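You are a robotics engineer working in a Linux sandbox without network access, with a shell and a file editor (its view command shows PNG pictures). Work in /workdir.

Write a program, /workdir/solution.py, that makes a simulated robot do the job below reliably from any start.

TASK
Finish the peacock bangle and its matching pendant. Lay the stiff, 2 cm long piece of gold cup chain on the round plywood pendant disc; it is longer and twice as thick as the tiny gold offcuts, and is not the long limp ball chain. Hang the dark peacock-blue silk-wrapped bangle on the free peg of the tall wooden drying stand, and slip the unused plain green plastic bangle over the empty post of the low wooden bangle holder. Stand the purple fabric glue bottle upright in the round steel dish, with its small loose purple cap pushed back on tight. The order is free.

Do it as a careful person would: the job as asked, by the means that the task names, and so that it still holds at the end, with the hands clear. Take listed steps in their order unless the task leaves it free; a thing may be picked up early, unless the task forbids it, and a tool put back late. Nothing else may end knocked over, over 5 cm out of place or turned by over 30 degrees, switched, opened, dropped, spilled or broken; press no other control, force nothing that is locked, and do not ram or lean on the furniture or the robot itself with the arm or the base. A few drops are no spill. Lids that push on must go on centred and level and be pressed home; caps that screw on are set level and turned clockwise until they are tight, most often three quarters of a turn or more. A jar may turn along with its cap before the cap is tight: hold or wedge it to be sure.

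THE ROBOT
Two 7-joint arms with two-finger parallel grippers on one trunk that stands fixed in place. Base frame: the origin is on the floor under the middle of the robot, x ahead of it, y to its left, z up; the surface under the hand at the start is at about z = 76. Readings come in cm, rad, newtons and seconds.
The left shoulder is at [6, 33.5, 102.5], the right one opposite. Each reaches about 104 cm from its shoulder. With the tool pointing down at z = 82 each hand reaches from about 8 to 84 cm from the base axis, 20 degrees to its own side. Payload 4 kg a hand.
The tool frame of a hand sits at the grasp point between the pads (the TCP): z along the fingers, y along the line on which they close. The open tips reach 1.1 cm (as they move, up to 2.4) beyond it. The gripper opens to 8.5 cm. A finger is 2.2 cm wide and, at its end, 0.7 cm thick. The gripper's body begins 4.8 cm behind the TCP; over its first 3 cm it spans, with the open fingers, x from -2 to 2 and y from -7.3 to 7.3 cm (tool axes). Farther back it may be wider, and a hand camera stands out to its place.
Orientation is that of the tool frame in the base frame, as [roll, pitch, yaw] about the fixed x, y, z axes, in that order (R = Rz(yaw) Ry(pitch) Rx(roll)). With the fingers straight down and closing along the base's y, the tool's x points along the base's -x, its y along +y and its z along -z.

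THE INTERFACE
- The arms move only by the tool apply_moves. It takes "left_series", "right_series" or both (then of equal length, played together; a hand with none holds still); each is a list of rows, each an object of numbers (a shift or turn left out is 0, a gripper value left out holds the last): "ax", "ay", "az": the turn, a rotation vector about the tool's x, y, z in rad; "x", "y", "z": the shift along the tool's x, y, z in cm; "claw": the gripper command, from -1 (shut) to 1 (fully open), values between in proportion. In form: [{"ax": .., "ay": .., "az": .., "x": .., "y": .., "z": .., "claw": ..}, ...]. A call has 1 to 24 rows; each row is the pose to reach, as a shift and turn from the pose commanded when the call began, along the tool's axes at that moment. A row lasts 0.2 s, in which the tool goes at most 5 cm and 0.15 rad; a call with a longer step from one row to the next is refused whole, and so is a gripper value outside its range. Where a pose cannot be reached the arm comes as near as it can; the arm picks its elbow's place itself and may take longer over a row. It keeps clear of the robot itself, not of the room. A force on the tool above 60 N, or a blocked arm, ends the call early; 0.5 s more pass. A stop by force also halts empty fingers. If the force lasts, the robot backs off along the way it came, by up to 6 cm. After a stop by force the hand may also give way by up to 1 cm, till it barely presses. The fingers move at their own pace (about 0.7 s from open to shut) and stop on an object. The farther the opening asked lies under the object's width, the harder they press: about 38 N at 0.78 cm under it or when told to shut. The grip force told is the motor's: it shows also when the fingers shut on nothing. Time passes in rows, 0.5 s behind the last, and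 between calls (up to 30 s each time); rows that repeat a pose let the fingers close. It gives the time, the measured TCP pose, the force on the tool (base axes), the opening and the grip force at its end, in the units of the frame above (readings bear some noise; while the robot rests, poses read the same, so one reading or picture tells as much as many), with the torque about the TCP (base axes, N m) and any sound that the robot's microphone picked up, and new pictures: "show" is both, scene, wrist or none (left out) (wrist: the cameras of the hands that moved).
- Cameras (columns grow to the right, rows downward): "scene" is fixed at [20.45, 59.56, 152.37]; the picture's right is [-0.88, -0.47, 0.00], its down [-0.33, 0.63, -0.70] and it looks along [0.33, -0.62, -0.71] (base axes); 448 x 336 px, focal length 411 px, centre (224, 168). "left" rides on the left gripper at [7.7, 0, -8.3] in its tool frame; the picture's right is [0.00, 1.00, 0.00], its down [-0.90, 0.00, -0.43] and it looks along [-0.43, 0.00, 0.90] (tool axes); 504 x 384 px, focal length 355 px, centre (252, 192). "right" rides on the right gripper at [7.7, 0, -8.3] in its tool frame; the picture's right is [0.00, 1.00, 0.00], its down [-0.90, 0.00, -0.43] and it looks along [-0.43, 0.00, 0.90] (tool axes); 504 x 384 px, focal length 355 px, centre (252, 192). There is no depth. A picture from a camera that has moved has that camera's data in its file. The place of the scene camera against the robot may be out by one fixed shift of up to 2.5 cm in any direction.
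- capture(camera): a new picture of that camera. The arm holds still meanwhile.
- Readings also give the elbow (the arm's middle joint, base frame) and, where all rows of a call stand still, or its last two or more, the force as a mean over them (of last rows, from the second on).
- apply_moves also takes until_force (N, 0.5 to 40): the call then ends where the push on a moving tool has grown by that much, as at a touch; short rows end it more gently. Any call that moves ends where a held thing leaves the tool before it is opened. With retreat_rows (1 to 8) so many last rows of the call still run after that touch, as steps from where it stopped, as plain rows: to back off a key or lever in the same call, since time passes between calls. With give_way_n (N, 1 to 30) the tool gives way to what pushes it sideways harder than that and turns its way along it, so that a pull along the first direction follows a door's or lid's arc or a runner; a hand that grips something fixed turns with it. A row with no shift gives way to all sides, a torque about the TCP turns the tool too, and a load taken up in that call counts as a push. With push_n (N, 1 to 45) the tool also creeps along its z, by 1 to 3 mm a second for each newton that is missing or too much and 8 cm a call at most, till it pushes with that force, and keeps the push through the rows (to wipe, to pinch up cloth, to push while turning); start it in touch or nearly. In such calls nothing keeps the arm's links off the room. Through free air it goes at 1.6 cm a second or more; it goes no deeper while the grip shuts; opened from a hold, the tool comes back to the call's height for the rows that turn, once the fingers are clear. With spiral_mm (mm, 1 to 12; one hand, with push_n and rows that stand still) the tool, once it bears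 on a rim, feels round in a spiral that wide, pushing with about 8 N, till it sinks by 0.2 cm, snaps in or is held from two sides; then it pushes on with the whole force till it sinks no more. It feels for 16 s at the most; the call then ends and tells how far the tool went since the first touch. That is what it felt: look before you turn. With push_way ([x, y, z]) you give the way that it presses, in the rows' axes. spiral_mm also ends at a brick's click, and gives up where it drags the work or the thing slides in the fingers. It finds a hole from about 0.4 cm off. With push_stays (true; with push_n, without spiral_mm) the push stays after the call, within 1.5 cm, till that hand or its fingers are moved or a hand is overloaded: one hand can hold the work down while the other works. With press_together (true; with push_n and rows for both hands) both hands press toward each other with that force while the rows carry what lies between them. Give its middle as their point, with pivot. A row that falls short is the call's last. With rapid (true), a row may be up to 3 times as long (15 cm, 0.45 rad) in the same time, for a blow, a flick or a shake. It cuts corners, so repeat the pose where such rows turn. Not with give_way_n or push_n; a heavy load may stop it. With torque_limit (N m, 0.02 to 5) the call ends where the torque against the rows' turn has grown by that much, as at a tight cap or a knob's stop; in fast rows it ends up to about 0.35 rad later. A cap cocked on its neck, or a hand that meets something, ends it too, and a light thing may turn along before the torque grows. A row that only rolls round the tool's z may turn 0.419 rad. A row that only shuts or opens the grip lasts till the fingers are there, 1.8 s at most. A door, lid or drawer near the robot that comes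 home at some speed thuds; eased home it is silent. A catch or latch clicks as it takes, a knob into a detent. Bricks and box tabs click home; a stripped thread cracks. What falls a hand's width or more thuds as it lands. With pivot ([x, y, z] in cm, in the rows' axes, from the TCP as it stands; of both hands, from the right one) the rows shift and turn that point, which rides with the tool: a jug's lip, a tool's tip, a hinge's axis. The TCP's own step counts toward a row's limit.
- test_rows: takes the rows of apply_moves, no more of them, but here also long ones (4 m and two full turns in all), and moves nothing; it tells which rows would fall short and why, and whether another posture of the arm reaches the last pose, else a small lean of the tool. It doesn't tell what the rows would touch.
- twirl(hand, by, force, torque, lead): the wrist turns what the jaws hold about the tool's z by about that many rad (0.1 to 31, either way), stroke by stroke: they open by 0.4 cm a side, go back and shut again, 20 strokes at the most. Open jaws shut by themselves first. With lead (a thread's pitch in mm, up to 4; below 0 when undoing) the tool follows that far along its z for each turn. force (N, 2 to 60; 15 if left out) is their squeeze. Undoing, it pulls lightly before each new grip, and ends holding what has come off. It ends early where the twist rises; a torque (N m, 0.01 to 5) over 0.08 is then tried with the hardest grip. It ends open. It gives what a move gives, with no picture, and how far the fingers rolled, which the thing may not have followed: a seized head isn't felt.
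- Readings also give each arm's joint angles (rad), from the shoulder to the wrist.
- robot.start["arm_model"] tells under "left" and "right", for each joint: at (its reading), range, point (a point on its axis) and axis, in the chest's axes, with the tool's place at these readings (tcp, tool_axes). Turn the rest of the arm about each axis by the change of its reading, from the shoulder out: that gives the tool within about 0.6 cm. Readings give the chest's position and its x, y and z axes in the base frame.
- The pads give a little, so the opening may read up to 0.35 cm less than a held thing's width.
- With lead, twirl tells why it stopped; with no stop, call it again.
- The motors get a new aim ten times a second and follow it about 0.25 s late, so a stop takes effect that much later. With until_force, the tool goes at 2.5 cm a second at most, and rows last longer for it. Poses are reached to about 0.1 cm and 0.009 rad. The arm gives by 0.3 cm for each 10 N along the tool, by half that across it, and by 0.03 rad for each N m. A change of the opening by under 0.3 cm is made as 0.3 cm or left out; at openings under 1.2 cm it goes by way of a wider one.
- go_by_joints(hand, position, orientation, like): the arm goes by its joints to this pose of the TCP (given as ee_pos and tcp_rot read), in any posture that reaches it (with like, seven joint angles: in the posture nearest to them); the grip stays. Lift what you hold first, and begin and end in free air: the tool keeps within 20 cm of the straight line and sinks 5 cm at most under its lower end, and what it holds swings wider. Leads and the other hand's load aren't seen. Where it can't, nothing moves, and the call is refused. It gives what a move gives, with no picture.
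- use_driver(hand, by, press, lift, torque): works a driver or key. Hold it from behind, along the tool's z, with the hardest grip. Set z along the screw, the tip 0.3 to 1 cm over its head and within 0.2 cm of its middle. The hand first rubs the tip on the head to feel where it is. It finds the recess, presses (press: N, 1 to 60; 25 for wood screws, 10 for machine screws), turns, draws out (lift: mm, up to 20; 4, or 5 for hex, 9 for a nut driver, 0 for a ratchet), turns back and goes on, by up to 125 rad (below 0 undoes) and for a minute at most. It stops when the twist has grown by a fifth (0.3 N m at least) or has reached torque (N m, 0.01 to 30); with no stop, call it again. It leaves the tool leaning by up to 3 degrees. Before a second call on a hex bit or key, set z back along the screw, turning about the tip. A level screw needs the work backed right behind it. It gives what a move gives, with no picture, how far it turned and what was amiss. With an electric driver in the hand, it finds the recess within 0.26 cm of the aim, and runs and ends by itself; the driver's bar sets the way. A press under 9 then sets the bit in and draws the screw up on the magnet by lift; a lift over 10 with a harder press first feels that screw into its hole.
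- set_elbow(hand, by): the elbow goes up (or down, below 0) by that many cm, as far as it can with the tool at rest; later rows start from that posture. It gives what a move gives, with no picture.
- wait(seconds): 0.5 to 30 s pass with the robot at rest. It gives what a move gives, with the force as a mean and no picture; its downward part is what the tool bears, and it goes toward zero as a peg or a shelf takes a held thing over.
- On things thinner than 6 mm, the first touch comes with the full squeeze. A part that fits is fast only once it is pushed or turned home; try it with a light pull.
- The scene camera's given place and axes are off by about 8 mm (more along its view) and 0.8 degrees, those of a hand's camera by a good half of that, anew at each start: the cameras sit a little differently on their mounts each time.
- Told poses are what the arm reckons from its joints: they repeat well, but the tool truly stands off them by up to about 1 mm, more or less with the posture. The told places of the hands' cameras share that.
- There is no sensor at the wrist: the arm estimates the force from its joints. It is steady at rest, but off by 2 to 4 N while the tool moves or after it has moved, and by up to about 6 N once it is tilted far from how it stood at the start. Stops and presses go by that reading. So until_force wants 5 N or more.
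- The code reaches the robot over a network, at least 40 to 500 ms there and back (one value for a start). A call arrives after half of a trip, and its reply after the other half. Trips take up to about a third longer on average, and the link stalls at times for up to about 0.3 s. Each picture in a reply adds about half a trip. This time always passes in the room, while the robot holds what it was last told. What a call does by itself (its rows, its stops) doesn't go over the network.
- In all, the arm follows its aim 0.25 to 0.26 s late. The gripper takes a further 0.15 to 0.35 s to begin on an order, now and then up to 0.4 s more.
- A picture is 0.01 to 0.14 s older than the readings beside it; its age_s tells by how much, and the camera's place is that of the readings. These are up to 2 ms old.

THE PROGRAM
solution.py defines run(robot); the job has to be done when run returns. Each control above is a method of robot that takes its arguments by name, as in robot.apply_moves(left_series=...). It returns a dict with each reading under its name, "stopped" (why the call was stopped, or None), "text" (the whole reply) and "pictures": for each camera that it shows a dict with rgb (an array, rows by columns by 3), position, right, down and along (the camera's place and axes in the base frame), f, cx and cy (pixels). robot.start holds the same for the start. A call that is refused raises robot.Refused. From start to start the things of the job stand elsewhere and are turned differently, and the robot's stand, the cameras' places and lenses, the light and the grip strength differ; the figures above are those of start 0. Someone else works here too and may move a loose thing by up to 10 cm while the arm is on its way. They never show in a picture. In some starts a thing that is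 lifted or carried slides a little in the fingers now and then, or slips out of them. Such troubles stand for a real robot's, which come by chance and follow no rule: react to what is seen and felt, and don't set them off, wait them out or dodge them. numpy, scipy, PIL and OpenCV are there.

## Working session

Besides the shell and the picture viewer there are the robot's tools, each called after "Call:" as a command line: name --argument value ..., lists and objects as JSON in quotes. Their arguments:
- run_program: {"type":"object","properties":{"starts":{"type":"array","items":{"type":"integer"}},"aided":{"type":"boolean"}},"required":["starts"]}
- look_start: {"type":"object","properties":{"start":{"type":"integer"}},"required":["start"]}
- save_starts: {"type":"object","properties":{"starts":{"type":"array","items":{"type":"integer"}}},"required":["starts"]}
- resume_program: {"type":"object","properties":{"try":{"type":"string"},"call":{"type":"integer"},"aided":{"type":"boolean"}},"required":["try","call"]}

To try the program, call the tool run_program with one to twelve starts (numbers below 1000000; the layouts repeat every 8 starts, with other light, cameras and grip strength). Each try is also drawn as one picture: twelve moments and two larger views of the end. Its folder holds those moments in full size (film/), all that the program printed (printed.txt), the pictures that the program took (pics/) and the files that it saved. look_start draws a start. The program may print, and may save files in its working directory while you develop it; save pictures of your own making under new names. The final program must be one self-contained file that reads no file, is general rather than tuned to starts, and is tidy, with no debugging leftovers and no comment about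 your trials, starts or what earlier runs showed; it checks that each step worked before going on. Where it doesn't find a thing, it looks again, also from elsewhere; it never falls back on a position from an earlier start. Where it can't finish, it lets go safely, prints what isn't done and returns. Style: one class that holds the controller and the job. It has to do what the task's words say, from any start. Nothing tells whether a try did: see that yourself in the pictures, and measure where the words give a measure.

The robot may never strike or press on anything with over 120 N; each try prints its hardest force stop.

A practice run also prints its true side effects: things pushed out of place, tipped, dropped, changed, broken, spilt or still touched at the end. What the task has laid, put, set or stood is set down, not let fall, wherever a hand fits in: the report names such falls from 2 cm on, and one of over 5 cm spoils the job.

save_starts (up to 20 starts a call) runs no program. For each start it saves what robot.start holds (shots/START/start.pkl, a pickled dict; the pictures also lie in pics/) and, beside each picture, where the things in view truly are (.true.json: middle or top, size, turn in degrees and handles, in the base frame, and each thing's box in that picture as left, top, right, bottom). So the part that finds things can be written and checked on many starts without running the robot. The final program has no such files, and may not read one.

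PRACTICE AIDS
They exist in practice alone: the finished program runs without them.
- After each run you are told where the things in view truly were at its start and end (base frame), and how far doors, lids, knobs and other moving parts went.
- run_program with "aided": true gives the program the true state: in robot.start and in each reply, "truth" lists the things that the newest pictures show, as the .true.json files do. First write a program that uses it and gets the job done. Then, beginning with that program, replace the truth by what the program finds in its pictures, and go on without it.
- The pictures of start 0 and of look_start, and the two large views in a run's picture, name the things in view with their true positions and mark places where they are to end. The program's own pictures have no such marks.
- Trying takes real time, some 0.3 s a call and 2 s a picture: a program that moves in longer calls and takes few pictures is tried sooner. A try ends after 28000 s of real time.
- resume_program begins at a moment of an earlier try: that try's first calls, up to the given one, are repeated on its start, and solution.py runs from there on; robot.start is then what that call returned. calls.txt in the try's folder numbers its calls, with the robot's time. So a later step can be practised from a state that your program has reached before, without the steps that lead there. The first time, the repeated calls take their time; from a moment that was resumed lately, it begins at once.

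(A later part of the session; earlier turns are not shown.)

```bash
cd /workdir; cat src/4_plan.py src/5_move.py
```

```text
    # -------------------------------------------------------------------------------- planning

    def posture(self, hand, tool):
        """The arm for a tool pose with its elbow at the highest, and how near its limits it is."""
        arm = self.arms[hand]
        wrist = tool[:3, 3] - arm.hand * tool[:3, 2]
        span = wrist - arm.shoulder
        stretch = np.linalg.norm(span)
        length = np.clip(stretch, 15, arm.upper + arm.fore - 0.01)
        lift = np.arccos((arm.upper ** 2 + length ** 2 - arm.fore ** 2) / (2 * arm.upper * length))
        bend = np.arccos((length ** 2 - arm.upper ** 2 - arm.fore ** 2) / (2 * arm.upper * arm.fore))
        azimuth, pitch = np.arctan2(span[1], span[0]), np.arccos(span[2] / stretch) - lift
        upper_arm = turn(UP * azimuth) @ turn(LEFT * pitch)
        rest = (upper_arm @ turn(LEFT * bend)).T @ tool[:3, :3] * [-1, -1, 1]
        fifth = wrapped(2 * np.arctan2(rest[1, 2], rest[0, 2])) / 2
        sixth = np.arctan2(rest[0, 2] * np.cos(fifth) + rest[1, 2] * np.sin(fifth), rest[2, 2])
        twist = np.arctan2(rest[1, 0] - rest[0, 1], rest[0, 0] + rest[1, 1])
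        seventh = wrapped(twist - fifth)
        nearness = ramp(np.array([stretch, stretch, abs(sixth), max(abs(twist), abs(seventh))]),
                        np.array([68, 31, 1.7, 2.4]), np.array([72.9, 26, 1.98, 2.9]))
        strain = 2 * nearness @ nearness + 0.06 * twist ** 2 + 0.3 * abs(np.sin(fifth) * sixth)
        side = SIDE[hand]                                    # the right arm is a mirror image
        return Record(joints=[-side * azimuth, pitch, 0, bend, side * fifth, sixth, side * seventh],
                      twist=twist, azimuth=azimuth, span=span, stretch=stretch, wrist=wrist,
                      elbow=arm.shoulder + arm.upper * upper_arm[:, 2],
                      strain=strain if nearness.max() < 1 else np.inf)

    def obstacles(self, but=None, arm=None):
        """Points on all that lies on the table, and on an arm if one is named."""
        clouds = [carried(pose, THINGS[name].points)
                  for name, pose in self.places.items() if name != but]
        if arm:
            clouds.append(skin(self.arm_parts(arm, 2), 2.5))
            if self.held and self.held.hand == arm:
                clouds.append(carried(self.known()[self.held.name], THINGS[self.held.name].points))
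        return np.concatenate([self.clutter] + clouds)

    def crowding(self, hand, tool, boxes, points, extra=0.0):
        """The cost of how near hand and arm come to obstacles and table; TOUCH or more if they hit."""
        room = boxes.room + extra
        local = (points - tool[:3, 3]) @ tool[:3, :3]
        bulk = boxes.half + (boxes.radius + room)[:, None]
        local = local[((local > (boxes.middle - bulk).min(axis=0))
                       & (local < (boxes.middle + bulk).max(axis=0))).all(axis=1)]
        beyond = np.maximum(abs(local[:, None] - boxes.middle) - boxes.half, 0)
        gaps = np.sqrt((beyond ** 2).sum(axis=2).min(axis=0, initial=1e4))
        heights = tool[2, 3] + boxes.middle @ tool[2, :3] - boxes.half @ abs(tool[2, :3])
        finger_tips = boxes.room < 1                         # these may go down to the table
        gaps = np.minimum(gaps, np.where(finger_tips, 100, heights - self.table)) - boxes.radius
        posture = self.posture(hand, tool)
        high = points[points[:, 2] > min(posture.wrist[2], posture.elbow[2]) - 10]
        links = [from_segment(high, posture.elbow, end).min(initial=100) - LINK_RADIUS
                 for end in (posture.wrist, self.arms[hand].shoulder)]
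        gaps, room = np.append(gaps, links), np.append(room, [3 + extra] * 2)
        short = np.clip(1 - gaps / room, 0, 1)
        return 2 * short @ short + np.where(room - extra < 1, TOUCH / 5, TOUCH) @ (gaps < 0.05)

    def cheapest(self, hand, options, trouble):
        """The best of some (cost, tool pose) options, counting strain and a further trouble."""
        best = Record(cost=TOUCH, tool=None)
        rated = [(cost + self.posture(hand, tool).strain, tool) for cost, tool in options]
        for cost, tool in sorted(rated, key=lambda option: option[0]):
            if cost >= best.cost:
                break
            cost += trouble(tool)
            if cost < best.cost:
                best = Record(cost=cost, tool=tool)
        return best

    def grasps(self, name, angle, flipped):
        """Tool poses all round a thing's axis that put the pads on it."""
        pose, rule = self.places[name], HANDLING[name]
        axes = pose[:3, :3]
        if name in BANGLES and axes[2, 2] < 0:
            axes = axes * [1, -1, -1]
        if name != 'chain':
            axes = axes @ turn(UP * np.arctan2(axes[2, 1], axes[2, 0] + 1e-9))
        underside = carried(pose, THINGS[name].corners)[:, 2].min()
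        for spin in np.arange(24) * np.pi / 12:
            tool = axes @ leaning(spin, angle * DEGREE, flipped)
            askew = abs(np.sin(spin)) if name == 'chain' else 0     # it turns into line when gripped
            if tool[2, 2] > -0.1 or abs(tool[2, 1]) > 0.2 or askew > 0.6:
                continue
            corner = carried(pose, rule.contact * UP) - rule.sink * UP
            corner[2] = max(corner[2], underside + rule.floor + abs(tool[2, 1]) * rule.opening / 2)
            to_tip = PAD_HALF_WIDTH * np.clip(tool[2, 0] / 0.5, -1, 1) * tool[:, 0]
            place = corner + to_tip - tip_reach(rule.squeeze or rule.width) * tool[:, 2]
            place[2] += PAD_HALF_WIDTH * abs(tool[2, 0]) - to_tip[2]
            yield 10 * askew ** 2 + 10 * abs(tool[2, 1]), frame(tool, place)

    def grip_of(self, name, tool):
        """A thing's pose in a tool that closes on it: centred, and square to the pads."""
        pose = np.linalg.inv(tool) @ self.places[name]
        axis = pose[:3, 2] * [1, 0, 1] / np.hypot(pose[0, 2], pose[2, 2])
        if name in BANGLES and axis[2] > 0:
            axis = -axis
        return frame(np.column_stack([np.cross(LEFT, axis), LEFT, axis]), pose[:3, 3] * [1, 0, 1])

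    def goal(self, name):
        """Where a thing is to end, its axis there, its way in and the stations on that way."""
        pose, run_up = self.places[DESTINATIONS[name]], HANDLING[name].run_up
        if name == 'peacock':
            hanging = PEG_TIP + 4 * AHEAD - (BANGLE_BORE - PEG_RADIUS) * UP
            return Record(place=carried(pose, hanging), axis=-pose[:3, 0], way=pose[:3, 0],
                          stations=[1.6 * UP - run_up * pose[:3, 0], 1.6 * UP])
        place = {'bottle': DISH_FLOOR * UP, 'cap': CAP_SEAT * UP, 'green': POST_FOOT + 0.6 * UP,
                 'chain': DISC_TOP * UP}[name]
        return Record(place=carried(pose, place), axis=pose[:3, 2], way=-pose[:3, 2],
                      stations=[run_up * pose[:3, 2], pose[:3, 2]])

    def free_spot(self, name):
        """A goal on the bare table where both hands reach it."""
        points = self.obstacles(but=name)[:, :2]
        spots = block(np.arange(48, 72, 2), np.arange(-14, 15, 2), [self.table])
        room = np.array([np.linalg.norm(points - spot[:2], axis=1).min() for spot in spots])
        spot = spots[np.argmax(np.minimum(room, 10) - 0.1 * np.hypot(*(spots[:, :2] - [58, 0]).T))]
        return Record(place=spot - THINGS[name].corners[:, 2].min() * UP, axis=UP, way=-UP,
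                      stations=[5 * UP, UP])

    def at_goal(self, name):
        known = self.known()
        if name not in known or DESTINATIONS[name] not in known:
            return False
        goal, pose = self.goal(name), known[name]
        offset, alike = pose[:3, 3] - goal.place, pose[:3, 2] @ goal.axis
        errors = (np.linalg.norm(np.cross(offset, goal.way)), abs(offset @ goal.way),
                  np.arccos(np.clip(abs(alike) if name in BANGLES else alike, -1, 1)) / DEGREE)
        return all(np.less(errors, HANDLING[name].limits))

    def best_placing(self, name, hand, grip, goal, points, like=None):
        """The tool pose that puts a held thing at a goal, turned about its axis as suits best."""
        boxes, across, options = hand_boxes(HANDLING[name].opening), np.cross(UP, goal.way), []
        leans = (0, -1, 1) if across @ across > 0.5 else (0,)       # a hanging bangle rights itself
        for nod, slew in itertools.product(leans, leans):
            axes = turn(0.25 * (nod * across + slew * UP)) @ turn(swing(UP, goal.axis))
            for spin in np.arange(24) * np.pi / 12:
                tool = frame(axes @ turn(UP * spin), goal.place) @ np.linalg.inv(grip)
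                change = 0 if like is None else 2 * min(apart(like, tool)[1], 0.6)
                options.append((0.3 * abs(nod) + 0.6 * abs(slew) + abs(tool[2, 1]) + change, tool))

        def trouble(tool):
            stations = [shifted(tool, by) for by in goal.stations] + [drawn_back(tool, STAND_OFF)]
            return (self.crowding(hand, tool, boxes, points)
                    + max(self.crowding(hand, pose, boxes, points)
                          + self.posture(hand, pose).strain / 2 for pose in stations))

        return self.cheapest(hand, options, trouble)

    def plan(self, name, goal):
        """The hand and the grasp with which a thing is best taken to a goal, or None."""
        rule, plans = HANDLING[name], []
        everything, others = self.obstacles(), self.obstacles(but=name)
        wide, shut = hand_boxes(rule.opening), hand_boxes(rule.width)
        for hand, (rank, angle), flipped in itertools.product(HANDS, enumerate(rule.angles),
                                                              (False, True)):
            def trouble(tool):
                hover = drawn_back(tool, STAND_OFF)
                return (max(self.crowding(hand, tool, wide, everything),
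                            self.crowding(hand, tool, shut, others),
                            self.crowding(hand, drawn_back(tool, 3), wide, everything),
                            self.crowding(hand, hover, wide, everything))
                        + self.posture(hand, hover).strain / 2)

            doubts = [(cost + self.doubt(hand, tool), tool)
                      for cost, tool in self.grasps(name, angle, flipped)]
            grasp = self.cheapest(hand, doubts, trouble)
            if grasp.tool is not None:
                placing = self.best_placing(name, hand, self.grip_of(name, grasp.tool), goal, others)
                plans.append(Record(hand=hand, grasp=grasp.tool,
                                    cost=grasp.cost + placing.cost + 0.3 * rank ** 1.5))
        best = min(plans, key=lambda plan: plan.cost, default=None)
        return best if best and best.cost < TOUCH else None

    def doubt(self, hand, tool):
        """A cost for a grasp much like one that has failed."""
        return 2 * sum(failed.hand == hand and (np.array(apart(failed.grasp, tool)) < (2, 0.4)).all()
                       for failed in self.failed)

    def vantage(self, hand, target, distance, wishes):
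        """A tool pose whose camera has a clear sight of a point, near one of some directions."""
        points, boxes, options = self.obstacles(arm=OTHER[hand]), hand_boxes(FULL_OPENING), []
        for heading, slope, farther, flipped in itertools.product(
                np.arange(24) * np.pi / 12, (20, 35, 50, 70, 90), (1, 1.3, 1.7), (False, True)):
            sight = leaning(heading, (90 - slope) * DEGREE)[:, 2]
            axes = leaning(heading, (90 - slope + (-20 if flipped else 20)) * DEGREE, flipped)
            eye = target - distance * farther * sight
            options.append((6 * (1 - max(np.dot(wishes, sight))) + 2 * farther + 0.3 * flipped,
                            frame(axes, eye - axes @ CAMERA_PLACE)))
        beside = points[np.linalg.norm(points - target, axis=1) > 7]

        def trouble(tool):
            gap = from_segment(beside, carried(tool, CAMERA_PLACE), target).min(initial=100)
            return self.crowding(hand, tool, boxes, points, 2) + 4 * ramp(gap, 3, 1)

        return self.cheapest(hand, options, trouble).tool

    # ---------------------------------------------------------------------------------- moving

    def rows(self, hand, poses):
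        from_tool = np.linalg.inv(self.tool(hand))
        steps = [from_tool @ pose for pose in poses]
        return [dict(zip(('x', 'y', 'z', 'ax', 'ay', 'az'),
                         map(float, [*step[:3, 3], *turn_vector(step[:3, :3])]))) for step in steps]

    def follow(self, hand, stations, stride=3.5, **options):
        """Move straight from station to station. Returns why it stopped, or None."""
        stations = [self.tool(hand)] + list(stations)
        poses = [pose for leg in zip(stations, stations[1:]) for pose in between(*leg, stride)]
        for first in range(0, len(poses), 21):
            batch = poses[first:first + 21]
            lead = between(self.tool(hand), batch[0], 4.5)
            if len(lead) > 2:
                raise Setback('the arm did not follow')
            batch = lead + batch[1:] + batch[-1:] * (2 if first + 21 >= len(poses) else 0)
            reply = self.call('apply_moves', **{hand + '_series': self.rows(hand, batch)}, **options)
            if reply['stopped']:
                return reply['stopped']
        return None

    def move(self, hand, stations, **options):
        """Move where nothing is to be touched, and make sure of arriving."""
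        stopped = self.follow(hand, stations, **options)
        if stopped:
            raise Setback(f'the {hand} hand was stopped: {stopped}')
        distance, angle = apart(self.tool(hand), stations[-1])
        if distance > 1 or angle > 0.08:
            raise Setback(f'the {hand} hand fell short')

    def feel(self, hand, tool, force=5, stride=0.3):
        """Go towards a pose until something is touched. Returns how far short of it that was."""
        self.follow(hand, [tool], stride, until_force=force)
        return apart(self.tool(hand), tool)[0]

    def set_opening(self, hand, opening):
        self.call('apply_moves', **{hand + '_series': [{'claw': 2 * opening / FULL_OPENING - 1}]})

    def within_reach(self, hand, tool, most=71.5):
        posture = self.posture(hand, tool)
        return shifted(tool, posture.span * (np.clip(posture.stretch, 26, most) / posture.stretch - 1))

    def crossing(self, hand, goal, level):
        """Poses at one height from over the tool to over a goal, rolling as the wrist allows."""
        ends = self.tool(hand), goal
        here, there = (self.posture(hand, pose) for pose in ends)
        swings = np.array([swing(-UP, pose[:3, 2]) for pose in ends])
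        spins = [np.arctan2(*(turn(-vector) @ pose[:3, 0])[1::-1])
                 for vector, pose in zip(swings, ends)]
        joints = self.state[hand + '_joint angles']
        roll = there.azimuth - here.azimuth - there.twist + SIDE[hand] * (joints[4] + joints[6])
        roll += wrapped(spins[1] - spins[0] - roll)
        shift, lean = goal[:3, 3] - ends[0][:3, 3], swings[1] - swings[0]
        count = int(max(np.hypot(*shift[:2]) / 3, (abs(roll) + np.linalg.norm(lean)) / 0.115)) + 2
        most = max(71.5, here.stretch, there.stretch)
        return [self.within_reach(hand, frame(
            turn(swings[0] + share * lean) @ leaning(spins[0] + share * roll, 0),
            [*(ends[0][:2, 3] + share * shift[:2]), level]), most)
            for share in np.linspace(0, 1, count)]

    def travel(self, hand, goal):
        """Take the tool to a pose: up, across as low as leaves room to all things, and down."""
        start, points = self.tool(hand), self.obstacles(arm=OTHER[hand])
        boxes = hand_boxes(self.opening(hand))
        if self.held and self.held.hand == hand:
            boxes = hand_boxes(self.opening(hand),
                               carried(self.held.grip, THINGS[self.held.name].corners))
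        routes = []
        for rise in range(0, 31, 3):
            across = self.crossing(hand, goal, max(start[2, 3], goal[2, 3]) + rise)
            upright = between(start, across[0])[1:] + between(across[-1], goal)[:-1]
            cost = max(self.crowding(hand, pose, boxes, points, 2) for pose in across)
            cost += TOUCH * any(self.crowding(hand, pose, boxes, points) >= TOUCH for pose in upright)
            routes.append((cost + 0.02 * rise, across + [goal]))
            if cost < 0.1:
                break
        cost, route = min(routes, key=lambda option: option[0])
        if cost >= TOUCH:
            raise Setback(f'the {hand} hand has no free way')
        samples = [route[i] for i in sorted({*np.linspace(0, len(route) - 2, 23).astype(int)})]
        verdict = self.call('test_rows', **{hand + '_series': self.rows(hand, samples + [goal])})
        if 'fall short' not in verdict['text']:
            self.move(hand, route)
            return
        across = self.crossing(hand, goal, max(route[0][2, 3], self.table + 36))
        self.follow(hand, across[:1])
        self.call('go_by_joints', hand=hand, position=across[-1][:3, 3].tolist(),
                  orientation=Rotation.from_matrix(across[-1][:3, :3]).as_euler('xyz').tolist(),
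                  like=[float(angle) for angle in self.posture(hand, across[-1]).joints])
        self.move(hand, [goal])

    def park(self, hand):
        """Take a hand out to its side, high above the table."""
        pose = frame(leaning(SIDE[hand] * 30 * DEGREE, 20 * DEGREE),
                     [42, SIDE[hand] * 56, self.table + 36])
        if apart(self.tool(hand), pose)[0] > 2:
            self.travel(hand, pose)
```

```bash
cd /workdir; cat src/6_job.py src/dev.py
```

```text
    # --------------------------------------------------------------------------------- looking

    def look(self, hand, target, distance, wishes):
        """A picture of a point, as a list that is empty if the hand can get none."""
        tool = self.vantage(hand, target, distance, wishes)
        if tool is None:
            return []
        self.travel(hand, tool)
        return [self.capture(hand)]

    def look_round(self, target, distance, count):
        """Pictures of a point from above, slanting from several sides, by a free hand."""
        hand = OTHER[self.held.hand] if self.held else min(
            HANDS, key=lambda h: np.linalg.norm(self.arms[h].shoulder - target))
        if not self.held:
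            self.park(OTHER[hand])
        self.set_opening(hand, FULL_OPENING)
        ahead = np.arctan2(*(target - self.arms[hand].shoulder)[1::-1])
        return [view for side in (-1.1, 1.1, np.pi)[:count] for view in self.look(
            hand, target, distance, [leaning(ahead + side, 25 * DEGREE)[:, 2]])]

    def loose_things(self):
        return [name for name in THINGS if not (self.held and name == self.held.name)
                and not (self.capped and name == 'cap')]

    def survey(self):
        """Picture the whole table, each time from other places, and find all things on it."""
        first = self.surveys == 0
        views = [self.as_view(hand, self.robot.start['pictures'][hand]) for hand in HANDS if first]
        self.surveys += 1
        for hand in HANDS:
            self.park(hand)
        for hand in HANDS:
            self.set_opening(hand, FULL_OPENING)
            for x, y, z, heading, tilt in SURVEY + self.random.uniform(-5, 5, 5) * (not first):
                axes = leaning(SIDE[hand] * heading * DEGREE, tilt * DEGREE)
                eye = [x, SIDE[hand] * y, z + self.table - TABLE_HEIGHT]
                self.travel(hand, self.within_reach(hand, frame(axes, eye - axes @ CAMERA_PLACE)))
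                views.append(self.capture(hand))
            self.park(hand)
        if first:
            self.calibrate(views)
        for name in self.loose_things():
            if name not in self.places or not self.confirm(name, views):
                self.search(name, views)
        self.map_clutter(views)

    def lose(self, name):
        """Note that a thing is no longer where it was believed to be."""
        self.last_seen[name] = carried(self.known()[name], THINGS[name].middle)
        self.places.pop(name, None)
        if self.held and self.held.name == name:
            self.held = None

    def find(self, name):
        """Look for a thing round the place where it was last, and then all over the table."""
        if name not in self.places and name in self.last_seen:
            views = self.look_round(np.append(self.last_seen[name][:2], self.table + 4), 38, 3)
            gone = [other for other in self.loose_things() if other in self.places
                    and self.is_gone(other, views)]
            for other in gone:
                self.lose(other)
            for missing in [name] + gone:
                self.search(missing, views)
        if name not in self.places and not self.held:
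            self.survey()
        if name not in self.places:
            raise Setback(f'the {THINGS[name].title} is not to be found')

    def is_gone(self, name, views):
        """Whether some views show a thing's place well, but not the thing."""
        fit = self.fit(name, self.places[name], views, RESTING)
        return fit.visible > 0.6 and fit.match < THINGS[name].least_match

    def feels_held(self):
        hand, rule = self.held.hand, HANDLING[self.held.name]
        slack = self.opening(hand) - (rule.squeeze or rule.width)
        return -min(0.9, 0.4 * rule.width) < slack < 0.6 and self.state[hand + '_grasp_force'] > 2

    def measure_grip(self, views):
        """See how the held thing sits in the fingers."""
        name, hand = self.held.name, self.held.hand
        rule, tool = HANDLING[name], self.tool(hand)
        if not self.feels_held():
            raise Setback('it is not in the fingers')
        if name == 'chain':                                  # the pads hide it
            return
        narrowed = self.opening(hand) / rule.width if rule.squeeze else 1
        squashed = np.diag([2 - narrowed, narrowed, 1, 1])
        fit = self.fit(name, tool @ self.held.grip @ squashed, views, IN_HAND, tool[:3, :3])
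        if fit.match < 0.3:
            raise Setback('it is not seen in the fingers')
        self.held.grip = np.linalg.inv(tool) @ fit.pose @ np.linalg.inv(squashed)

    # ----------------------------------------------------------------------------------- steps

    def pick(self, name, plan):
        """Take a thing, making sure by eye that it is there, first from afar and then close by."""
        hand, rule = plan.hand, HANDLING[name]
        in_thing = np.linalg.inv(self.places[name]) @ plan.grasp

        def seen_grasp(most):
            before = self.places[name] @ in_thing
            if not self.confirm(name, [self.capture(hand)]):
                self.lose(name)
                raise Setback('it is not where it was')
            if apart(before, self.places[name] @ in_thing)[0] > most:
                raise Setback('it has moved')
            return self.places[name] @ in_thing

        self.park(OTHER[hand])
        self.set_opening(hand, rule.opening)
        self.travel(hand, drawn_back(plan.grasp, STAND_OFF))
        grasp = seen_grasp(1.0)
        self.way_out = hand, [self.tool(hand)]
        self.move(hand, [drawn_back(grasp, 5)])
        if self.feel(hand, grasp, force=10, stride=0.5) > 0.4:
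            self.failed.append(plan)
            raise Setback('the fingers met something')
        self.move(hand, [seen_grasp(0.6)])
        if name == 'chain':                                  # it is pinched right on its ground
            self.feel(hand, shifted(self.tool(hand), -UP), stride=0.2)
        self.set_opening(hand, rule.squeeze)
        self.held = Record(name=name, hand=hand, grip=self.grip_of(name, self.tool(hand)))
        del self.places[name]
        if not self.feels_held():
            self.failed.append(plan)
            self.release()
            self.lose(name)
            raise Setback('the fingers did not close on it')
        self.way_out = None

    def lift(self):
        hand = self.held.hand
        self.move(hand, [self.within_reach(hand, shifted(self.tool(hand), 4 * UP), 72.9)], stride=1.5)
        self.measure_grip([] if self.held.name == 'chain' else [self.capture(hand)])

    def side_view(self, target):
        """A picture of a point by the free hand, from beside the holding one."""
        hand = self.held.hand
        across = np.cross(self.tool(hand)[:3, 2] + 0.01 * AHEAD, UP)
        across *= 0.87 / np.linalg.norm(across)
        self.set_opening(OTHER[hand], FULL_OPENING)
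        return self.look(OTHER[hand], target, 22, [across - 0.5 * UP, -across - 0.5 * UP])

    def line_up(self, name):
        """Bring the held thing to the start of its run-up. Returns the tool's pose at the goal."""
        hand, destination = self.held.hand, DESTINATIONS[name]
        above = 9 if name == 'peacock' else 0                # the first look is from over the stand
        watching = False
        for _ in range(8):
            self.find(destination)
            goal = self.goal(name)
            tool = self.best_placing(name, hand, self.held.grip, goal, self.obstacles(),
                                     self.tool(hand) if watching else None).tool
            if tool is None:
                self.set_aside()
                raise Setback('it cannot be put in its place with this grip')
            start = shifted(tool, goal.stations[0])
            distance, angle = apart(self.tool(hand), start)
            if watching and distance < above + 3 and angle < 0.4:
                self.move(hand, [shifted(start, max(0, self.tool(hand)[2, 3] - start[2, 3]) * UP), start])
                if distance < HANDLING[name].play and angle < 0.15:
                    return tool
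                views = [self.capture(OTHER[hand])] if name != 'chain' else []
            else:
                self.park(OTHER[hand])
                self.travel(hand, shifted(start, above * UP))
                views = [] if name == 'chain' else self.side_view(
                    carried(start @ self.held.grip, THINGS[name].middle) + goal.way)
            views.append(self.capture(hand))
            self.measure_grip(views)
            watching = self.confirm(destination, views)
            if not watching:
                self.lose(destination)
        raise Setback('it could not be lined up')

    def bring_in(self, name, tool, goal):
        """Move the held thing along its run-up until it rests."""
        hand = self.held.hand
        near = shifted(tool, goal.stations[-1])
        self.way_out = hand, [near, self.tool(hand)]
        if self.feel(hand, near, force=8, stride=0.5) > 0.4:
            self.way_out = hand, self.way_out[1][1:]
            raise Setback('it met something on its way in')
        beyond = 0 if name in BANGLES else 0.6               # a bangle is too light to be felt
        if self.feel(hand, shifted(tool, beyond * goal.way), stride=0.2) > beyond + 0.6:
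            raise Setback('it met something short of its place')

    def press_cap(self):
        """Push the cap down the nozzle, harder each time, until it is heard to snap."""
        hand = self.held.hand
        for force in (16, 21, 26):
            way = self.goal('cap').way @ self.tool(hand)[:3, :3]
            reply = self.call('apply_moves', **{hand + '_series': [{'z': 0.0}] * 6},
                              push_n=force, push_way=way.tolist())
            if 'snap' in reply['text']:
                self.capped = True
                return
        raise Setback('it did not snap on')

    def release(self):
        """Let go and draw the hand back."""
        name, hand = self.held.name, self.held.hand
        self.places[name] = self.known()[name]
        self.held = None
        self.set_opening(hand, HANDLING[name].opening)
        self.way_out = hand, [self.within_reach(hand, drawn_back(self.tool(hand), STAND_OFF), 72.9)]
        self.move(*self.way_out, stride=2)
        self.way_out = None

    def put(self, name):
        """Put the held thing in its place, let go and see where it has ended."""
        hand = self.held.hand
        self.bring_in(name, self.line_up(name), self.goal(name))
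        if name == 'cap':
            self.press_cap()
        if name == 'bottle':
            self.measure_grip([self.capture(h) for h in HANDS])
            if not self.at_goal(name):
                raise Setback('it would not stand')
        self.release()
        self.call('wait', seconds=1)
        if name == 'chain':
            there = self.confirm(name, [self.capture(hand)])
        else:
            there = self.confirm(name, [self.capture(h) for h in HANDS], LOOSE)
        if name == 'cap':
            self.capped = there and self.at_goal(name)
        if not there or self.capped and name == 'cap':
            self.lose(name)

    def set_aside(self):
        """Set the held thing down on a free spot of the table."""
        name, hand = self.held.name, self.held.hand
        goal = self.free_spot(name)
        tool = self.best_placing(name, hand, self.held.grip, goal, self.obstacles()).tool
        if tool is None:
            raise Setback('there is no place to set it down')
        self.park(OTHER[hand])
        self.travel(hand, shifted(tool, goal.stations[0]))
        self.feel(hand, shifted(tool, -0.6 * UP))
        self.release()

    def recover(self):
        """Back off after a setback, and find out whether the load is still in the fingers."""
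        self.call('wait', seconds=1)
        if self.held and not self.feels_held():
            self.lose(self.held.name)
        if self.way_out:
            (hand, stations), self.way_out = self.way_out, None
            self.follow(hand, stations, stride=1.5)

    def is_done(self, name):
        return self.capped if name == 'cap' else name in self.places and self.at_goal(name)

    def advance(self, name):
        """Take a thing from wherever it is to its place, or first to where that is possible."""
        if not self.held:
            self.find(DESTINATIONS[name])
            self.find(name)
            if self.is_done(name):
                return
            plan = self.plan(name, self.goal(name))
            direct = plan is not None
            plan = plan or self.plan(name, self.free_spot(name))
            if plan is None:
                self.lose(name)
                raise Setback('no hand can get at it')
            self.pick(name, plan)
            self.lift()
            if not direct:
                self.set_aside()
                return
        self.put(name)

    def persist(self, title, step, tries, enough=lambda: False):
        """Run a step until it has had enough tries or reached its end, backing off after setbacks."""
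        for _ in range(tries):
            if enough():
                return
            try:
                step()
            except (Setback, self.robot.Refused) as trouble:
                print(f'{title}: {trouble}')
                try:
                    self.recover()
                except (Setback, self.robot.Refused) as trouble:
                    print(f'backing off: {trouble}')

    def work(self):
        self.persist('survey', self.survey, 3, lambda: self.places)
        for _ in range(3):
            for name in DESTINATIONS:
                if name != 'cap' or self.is_done('bottle'):
                    self.persist(THINGS[name].title, lambda: self.advance(name), 5,
                                 lambda: self.is_done(name))
                self.persist('setting down', self.set_aside, 2, lambda: not self.held)
            if all(map(self.is_done, DESTINATIONS)):
                break
        for hand in HANDS:
            self.persist('parking', lambda: self.park(hand), 2)
        undone = [THINGS[name].title for name in DESTINATIONS if not self.is_done(name)]
        print('Not done: ' + ', '.join(undone) if undone else 'The job is done.')


def run(robot):
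    BangleJob(robot).work()


# ------------------------------------------------------------------ development wrapper (not shipped)
import pickle, time, traceback, os


class Dev(BangleJob):
    def __init__(self, robot):
        self.out = open('log.txt', 'w', buffering=1); self.n = 0; self.nfit = 0; self.depth = 0; self.quiet = 0; self.pics = []
        os.makedirs('fits', exist_ok=True)
        super().__init__(robot)

    def note(self, *a):
        print('%3d %5.0f' % (self.n, self.state.get('time_s', 0)), *a, file=self.out)

    def call(self, control, **kw):
        self.n += 1
        try:
            r = super().call(control, **kw)
        except self.robot.Refused as e:
            self.note('REFUSED', control, e); raise
        h = 'left' if 'left_series' in kw else 'right' if 'right_series' in kw else kw.get('hand')
        txt = [l for l in r['text'].split('\n') if any(k in l for k in ('heard', 'reach', 'short', 'stop', 'block', 'left the', 'slip'))]
        if control == 'test_rows':
            if 'fall short' in r['text']: self.note('TEST', h, r['text'][:330].replace('\n', ' '))
        elif h:
            T = self.tool(h); z = T[:3, 2]; rows = kw.get(h + '_series', [])
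            opts = {k: v for k, v in kw.items() if k in ('until_force', 'push_n')}
            self.note('  .' if control == 'apply_moves' else control, h[0], len(rows), opts or '', T[:3, 3].round(2), 'hd%.0f t%.0f%s' % (np.degrees(np.arctan2(z[1], z[0])), np.degrees(np.arccos(-z[2])), 'f' * int(T[2, 0] < -0.02)),
                      'w%.2f g%.0f' % (self.state[h + '_opening'], self.state[h + '_grasp_force']), 'F', np.round(self.state[h + '_ft_force']).astype(int), 'q', np.round(self.state[h + '_joint angles'], 1), 'STOP ' + str(r['stopped']) if r['stopped'] else '', ' | '.join(t for t in txt if 'stop' not in t)[:200])
        elif txt: self.note(control, txt)
        return r

    def as_view(self, hand, picture):
        v = super().as_view(hand, picture); v.n = self.n
        self.pics.append(dict(n=self.n, hand=hand, pic={k: a for k, a in picture.items() if k != 'rgb'}, png=cv2.imencode('.png', picture['rgb'])[1],
                              state={k: a for k, a in self.state.items() if k not in ('pictures', 'text', 'arm_model', 'truth')}, places=dict(self.places), held=self.held and Record(**vars(self.held))))
        return v

    def search(self, name, views):
        self.quiet += 1; ok = super().search(name, views); self.quiet -= 1
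        if ok:
            f = self.fit(name, self.places[name], views, (0,) * 6)
        else: self.note('SEARCH', name, 'not found')
        return ok

    def fit(self, name, pose, views, spread, axes=np.eye(3)):
        f = super().fit(name, pose, views, spread, axes)
        if not self.quiet:
            m = THINGS[name].middle; d = (carried(f.pose, m) - carried(pose, m)) @ axes
            ang = np.degrees(np.arccos(np.clip(f.pose[:3, 2] @ pose[:3, 2] / np.linalg.norm(pose[:3, 2]) / np.linalg.norm(f.pose[:3, 2]), -1, 1)))
            self.note('FIT', name, 'hand' if spread is IN_HAND else '', carried(f.pose, m).round(2), 'ax', f.pose[:3, 2 if THINGS[name].round_when_upright else 0].round(2), 'd', d.round(2), '%.0fdeg m%.2f v%.2f c%.2f' % (ang, f.match, f.visible, f.cluttered))
            if len(views) <= 3:
                for v in views:
                    im = v.rgb[..., ::-1].copy()
                    for P, col in ((pose, (0, 0, 255)), (f.pose, (0, 255, 255))):
                        c = self.cover(v, [carried(P, p) for _, p in THINGS[name].parts]).astype(np.uint8)
                        cv2.drawContours(im, cv2.findContours(c, cv2.RETR_LIST, cv2.CHAIN_APPROX_NONE)[0], -1, col, 1)
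                    cv2.imwrite('fits/%03d_%s_%s.jpg' % (v.n, name, v.hand[0]), im)
        return f

    def calibrate(self, views):
        super().calibrate(views); self.note('CAL table %.2f' % self.table)

    def plan(self, name, goal):
        p = super().plan(name, goal); self.note('PLAN', name, p and (p.hand, round(p.cost, 1))); return p

    def recover(self):
        self.note('SETBACK', traceback.format_exc().strip().split('\n')[-1]); super().recover()


for _m in ('pick', 'lift', 'put', 'release', 'set_aside', 'survey', 'look_round', 'bring_in', 'inspect'):
    def _wrap(self, *a, _m=_m, **k):
        self.note('==', _m, a[0] if a and isinstance(a[0], str) else ''); return getattr(BangleJob, _m)(self, *a, **k)
    if hasattr(BangleJob, _m): setattr(Dev, _m, _wrap)


def run(robot):
    np.set_printoptions(precision=2, suppress=True, linewidth=200)
    job = Dev(robot)
    try:
        job.work()
    finally:
        job.note('END cpu %.0f' % time.process_time())
        pickle.dump(dict(pics=job.pics, start=robot.start, world=(job.clutter, job.table, job.mounts, job.gains)), open('dev.pkl', 'wb'))
```

Call:
run_program --starts '[8]'

```text
start 8: the program ran to its end; ended at 974 s after 600 calls; force stops 0; side effects: thread wisp was pushed out of place; picture: runs/010_start8/film.png
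truly, at the start (base frame, cm): gold cup chain middle [38.6, -6.3, 76.2], turned -48.0 degrees; plywood pendant disc middle [38.7, 14.1, 76.1], turned 116.0 degrees; peacock silk bangle middle [75.1, 9.2, 76.6], turned -90.0 degrees; drying peg top [50.0, -35.5, 92.7], turned -90.0 degrees; plastic bangle middle [73.6, -10.4, 76.6], turned -90.0 degrees; front bangle post top [47.4, 26.0, 77.4], turned -90.0 degrees; fabric glue bottle middle [68.2, -4.7, 77.9], turned 94.0 degrees; steel dish middle [91.0, -20.3, 77.6], turned 58.0 degrees; beaded silk bangle middle [48.2, -24.5, 89.7], turned -90.0 degrees; beaded silk bangle middle [50.6, -24.5, 89.7], turned -90.0 degrees; beaded silk bangle middle [53.0, -24.5, 89.7], turned -90.0 degrees; plastic bangle middle [56.5, 26.1, 82.9], turned -18.0 degrees; glue cap middle [52.0, -4.0, 77.5], turned -90.0 degrees; plastic bangle middle [56.7, 25.9, 81.7], turned -36.0 degrees; plastic bangle middle [56.6, 26.1, 80.5], turned -54.0 degrees; plastic bangle middle [56.4, 25.8, 79.3], turned -72.0 degrees
truly, at the end (base frame, cm): plywood pendant disc middle [38.8, 14.1, 76.1], turned 116.0 degrees; peacock silk bangle middle [38.3, 54.1, 76.6], turned -12.0 degrees; drying peg top [50.0, -35.5, 92.7], turned -90.0 degrees; plastic bangle middle [47.3, 26.0, 78.0], turned -89.0 degrees; front bangle post top [47.4, 26.0, 77.4], turned -90.0 degrees; fabric glue bottle middle [68.2, -4.7, 77.9], turned 94.0 degrees; steel dish middle [91.0, -20.3, 77.6], turned 58.0 degrees; beaded silk bangle middle [48.2, -24.5, 89.7], turned -90.0 degrees; beaded silk bangle middle [50.6, -24.5, 89.7], turned -90.0 degrees; beaded silk bangle middle [53.0, -24.5, 89.7], turned -90.0 degrees; drying stand middle [51.0, -30.0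, 84.7], turned -90.0 degrees; plastic bangle middle [56.3, 26.0, 82.9], turned -18.0 degrees; silk strand middle [63.6, 40.1, 76.1]
truly, parts that move: tweezer leg turns from 0 (shut) to 5 (open) degrees: -0 at the start, -0 to -0 on the way, -0 at the end; red stone drawer slides from 0 (shut) to 105 (open) mm: 0 at the start, 0 to 0 on the way, 0 at the end; desk fan speed dial turns from 0 (shut) to 120 (open) degrees: 0 at the start, 0 to 0 on the way, 0 at the end; lamp switch turns from -12 (shut) to 12 (open) degrees: 12 at the start, 12 to 12 on the way, 12 at the end; desk fan vanes turns from 0 (shut) to 180 (open) degrees: 0 at the start, 0 to 0 on the way, 0 at the end; kitchen scale tare button slides from 0 (shut) to 2 (open) mm: -0 at the start, -0 to -0 on the way, -0 at the end
glue bottle: it has moved
glue bottle: it has moved
glue bottle: it has moved
glue bottle: it has moved
glue bottle: it has moved
peacock bangle: the left hand has no free way
peacock bangle: the left hand has no free way
peacock bangle: the left hand has no free way
peacock bangle: the left hand has no free way
peacock bangle: the left hand has no free way
cup chain: the fingers met something
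cup chain: it is not where it was
cup chain: the fingers met something
glue bottle: it has moved
glue bottle: it has moved
glue bottle: it has moved
glue bottle: it has moved
glue bottle: it has moved
peacock bangle: it found no way there; nothing moved
peacock bangle: it found no way there; nothing moved
peacock bangle: it found no way there; nothing moved
peacock bangle: it found no way there; nothing moved
peacock bangle: it found no way there; nothing moved
cup chain: it has moved
cup chain: it is not where it was
cup chain: it is not where it was
cup chain: it is not where it was
cup chain: it is not where it was
glue bottle: it has moved
glue bottle: it has moved
glue bottle: it has moved
glue bottle: it has moved
glue bottle: it has moved
peacock bangle: it found no way there; nothing moved
peacock bangle: it found no way there; nothing moved
peacock bangle: it found no way there; nothing moved
peacock bangle: it found no way there; nothing moved
peacock bangle: it found no way there; nothing moved
cup chain: it is not where it was
cup chain: it is not where it was
cup chain: it is not where it was
cup chain: it is not where it was
cup chain: it is not where it was
Not done: glue bottle, glue cap, peacock bangle, cup chain
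```

```bash
cd /workdir/runs/010_start8; ls; grep -v '^ *[0-9]* *[0-9]*   \. ' log.txt | cut -c1-200 | head -90
```

```text
calls.txt
dev.pkl
film
film.png
fits
log.txt
pics
printed.txt
solution.py
  0     0 == survey 
  1     0 TEST left left hand would fall short: row 21, 22, 23, 24 (row 21: joint 6, 7 at its end (1 is at the shoulder); short by 0.7 cm and 2.566 rad; another posture of the arm reaches the last pos
  3    10 go_by_joints l 0  [ 42.01  56.02 112.02] hd30 t20 w8.53 g0 F [-1  1  1] q [-0.4  0.   0.2  1.7 -0.   1.1  0.1]  
  5    11 TEST right right hand would fall short: row 21, 22, 23, 24 (row 21: joint 6, 7 at its end (1 is at the shoulder); short by 0.5 cm and 2.618 rad; another posture of the arm reaches the last p
  7    21 go_by_joints r 0  [ 42.   -55.98 112.  ] hd-30 t20 w8.53 g0 F [1 0 2] q [-0.5  0.   0.1  1.7 -0.   1.1  0.1]  
 62    94 CAL table 76.03
 62    94 FIT bottle  [68.33 -4.62 77.93] ax [-1.   -0.06  0.  ] d [0. 0. 0.] 0deg m0.89 v1.00 c0.09
 62    94 FIT cap  [52.12 -3.93 77.53] ax [0. 0. 1.] d [0. 0. 0.] 0deg m0.79 v1.00 c0.00
 62    94 FIT green  [ 73.64 -10.43  76.63] ax [0. 0. 1.] d [0. 0. 0.] 0deg m0.90 v1.00 c0.03
 62    94 FIT peacock  [75.17  9.26 76.68] ax [0. 0. 1.] d [0. 0. 0.] 0deg m0.67 v1.00 c0.11
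 62    94 FIT stand  [ 50.95 -30.08  84.78] ax [ 1.   -0.01  0.  ] d [0. 0. 0.] 0deg m0.92 v0.81 c0.05
 62    94 FIT holder  [52.08 25.96 80.58] ax [ 1. -0.  0.] d [0. 0. 0.] 0deg m0.96 v0.95 c0.02
 62    94 FIT dish  [ 91.01 -20.34  78.08] ax [0. 0. 1.] d [0. 0. 0.] 0deg m0.94 v0.90 c0.05
 62    94 FIT disc  [38.8  14.1  76.18] ax [0. 0. 1.] d [0. 0. 0.] 0deg m0.96 v1.00 c0.05
 62    94 FIT chain  [38.68 -6.25 76.21] ax [-0.67  0.74  0.  ] d [0. 0. 0.] 0deg m0.78 v1.00 c0.00
 62    94 PLAN bottle ('right', np.float64(1.8))
 62    94 == pick bottle
 67   113 FIT bottle  [68.24 -4.73 77.93] ax [-1.   -0.07  0.  ] d [-0.09 -0.11  0.  ] 0deg m0.92 v1.00 c0.02
 70   118 FIT bottle  [67.3  -4.78 77.93] ax [-1.   -0.08  0.  ] d [-0.94 -0.05  0.  ] 1deg m0.73 v0.74 c0.09
 70   118 SETBACK <run_path>.Setback: it has moved
 72   122 PLAN bottle ('right', np.float64(1.8))
 72   122 == pick bottle
 76   126 FIT bottle  [68.26 -4.75 77.93] ax [-1.   -0.07  0.  ] d [0.95 0.02 0.  ] 1deg m0.90 v1.00 c0.02
 79   130 FIT bottle  [67.31 -4.78 77.93] ax [-1.   -0.07  0.  ] d [-0.95 -0.03  0.  ] 0deg m0.74 v0.74 c0.09
 79   130 SETBACK <run_path>.Setback: it has moved
 81   135 PLAN bottle ('right', np.float64(1.8))
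 81   135 == pick bottle
 85   138 FIT bottle  [68.27 -4.76 77.93] ax [-1.   -0.07  0.  ] d [0.96 0.03 0.  ] 0deg m0.89 v1.00 c0.02
 88   143 FIT bottle  [67.33 -4.79 77.93] ax [-1.   -0.07  0.  ] d [-0.93 -0.04  0.  ] 0deg m0.75 v0.74 c0.09
 88   143 SETBACK <run_path>.Setback: it has moved
 90   147 PLAN bottle ('right', np.float64(1.8))
 90   147 == pick bottle
 94   151 FIT bottle  [68.27 -4.72 77.93] ax [-1.   -0.06  0.  ] d [0.94 0.07 0.  ] 1deg m0.91 v1.00 c0.02
 97   155 FIT bottle  [67.33 -4.78 77.93] ax [-1.   -0.07  0.  ] d [-0.94 -0.05  0.  ] 0deg m0.73 v0.74 c0.09
 97   155 SETBACK <run_path>.Setback: it has moved
 99   160 PLAN bottle ('right', np.float64(1.8))
 99   160 == pick bottle
103   163 FIT bottle  [68.25 -4.67 77.93] ax [-1.   -0.07  0.  ] d [0.92 0.11 0.  ] 0deg m0.92 v1.00 c0.02
106   168 FIT bottle  [67.3  -4.79 77.93] ax [-1.   -0.08  0.  ] d [-0.95 -0.12  0.  ] 1deg m0.71 v0.73 c0.09
106   168 SETBACK <run_path>.Setback: it has moved
108   173 PLAN green ('right', np.float64(0.8))
108   173 == pick green
112   181 FIT green  [ 73.53 -10.37  76.63] ax [0. 0. 1.] d [-0.11  0.06  0.  ] 0deg m0.87 v1.00 c0.06
115   186 FIT green  [ 73.55 -10.44  76.63] ax [0. 0. 1.] d [ 0.02 -0.07  0.  ] 0deg m0.86 v0.96 c0.04
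117   189 == lift 
119   191 FIT green hand [ 73.52 -10.52  80.89] ax [-0.07 -0.12  0.99] d [ 0.13  0.   -0.26] 8deg m0.88 v0.83 c0.05
119   191 == put green
127   207 FIT green hand [47.49 26.07 87.63] ax [0.04 0.08 1.  ] d [-0.07 -0.    0.24] 5deg m0.76 v0.85 c0.01
127   207 FIT holder  [51.93 25.99 80.58] ax [1.   0.01 0.  ] d [-0.16  0.03  0.  ] 0deg m0.98 v0.86 c0.02
128   209 == bring_in green
130   216 == release 
135   221 FIT green  [47.4  26.   77.82] ax [-0.07 -0.01  1.  ] d [ 0.06 -0.02 -0.4 ] 4deg m0.58 v0.84 c0.00
135   221 PLAN peacock ('left', np.float64(1.2))
135   221 == pick peacock
142   240 FIT peacock  [75.14  9.25 76.68] ax [0. 0. 1.] d [-0.04 -0.02  0.  ] 0deg m0.66 v1.00 c0.07
145   245 FIT peacock  [75.05  9.27 76.68] ax [0. 0. 1.] d [-0.09  0.03  0.  ] 0deg m0.56 v0.70 c0.05
147   248 == lift 
149   249 FIT peacock hand [74.86  9.47 80.35] ax [-0.13  0.07  0.99] d [-0.33  0.01  0.05] 9deg m0.56 v0.58 c0.05
149   249 == put peacock
149   249 SETBACK <run_path>.Setback: the left hand has no free way
150   252 == put peacock
150   252 SETBACK <run_path>.Setback: the left hand has no free way
151   254 == put peacock
151   254 SETBACK <run_path>.Setback: the left hand has no free way
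152   257 == look_round 
163   275 FIT bottle  [68.01 -4.64 77.93] ax [-1.   -0.06  0.  ] d [0.71 0.14 0.  ] 1deg m0.87 v1.00 c0.07
163   275 FIT cap  [52.11 -3.87 77.53] ax [0. 0. 1.] d [-0.    0.07  0.  ] 0deg m0.94 v1.00 c0.00
163   275 FIT green  [47.4  26.   77.82] ax [-0.07 -0.01  1.  ] d [0. 0. 0.] 0deg m0.00 v0.00 c0.00
163   275 FIT stand  [ 50.95 -30.08  84.78] ax [ 1.   -0.01  0.  ] d [0. 0. 0.] 0deg m0.00 v0.00 c0.00
163   275 FIT holder  [51.9  25.97 80.58] ax [1. 0. 0.] d [-0.03 -0.01  0.  ] 0deg m0.94 v0.36 c0.02
163   275 FIT dish  [ 91.01 -20.34  78.08] ax [0. 0. 1.] d [0. 0. 0.] 0deg m0.00 v0.00 c0.00
163   275 FIT disc  [38.8  14.1  76.18] ax [0. 0. 1.] d [0. 0. 0.] 0deg m0.00 v0.00 c0.00
163   275 FIT chain  [38.68 -6.25 76.21] ax [-0.67  0.74  0.  ] d [0. 0. 0.] 0deg m0.00 v0.00 c0.00
163   275 FIT peacock  [75.14  9.42 76.68] ax [0. 0. 1.] d [0. 0. 0.] 0deg m0.71 v1.00 c0.06
163   275 PLAN peacock ('left', np.float64(1.2))
163   275 == pick peacock
167   282 FIT peacock  [75.1   9.4  76.68] ax [0. 0. 1.] d [-0.04 -0.02  0.  ] 0deg m0.65 v1.00 c0.07
170   287 FIT peacock  [74.97  9.42 76.68] ax [0. 0. 1.] d [-0.13  0.02  0.  ] 0deg m0.56 v0.69 c0.05
172   290 == lift 
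174   292 FIT peacock hand [74.95  9.43 80.52] ax [-0.07  0.04  1.  ] d [-0.16 -0.    0.08] 4deg m0.54 v0.58 c0.05
174   292 == put peacock
174   292 SETBACK <run_path>.Setback: the left hand has no free way
175   295 == put peacock
175   295 SETBACK <run_path>.Setback: the left hand has no free way
176   297 PLAN chain ('left', np.float64(0.2))
176   297 == pick chain
180   305 FIT chain  [38.7  -6.28 76.21] ax [-0.67  0.74  0.  ] d [ 0.02 -0.04  0.  ] 0deg m0.85 v1.00 c0.06
182   309 SETBACK <run_path>.Setback: the fingers met something
184   313 PLAN chain ('right', np.float64(0.4))
184   313 == pick chain
```

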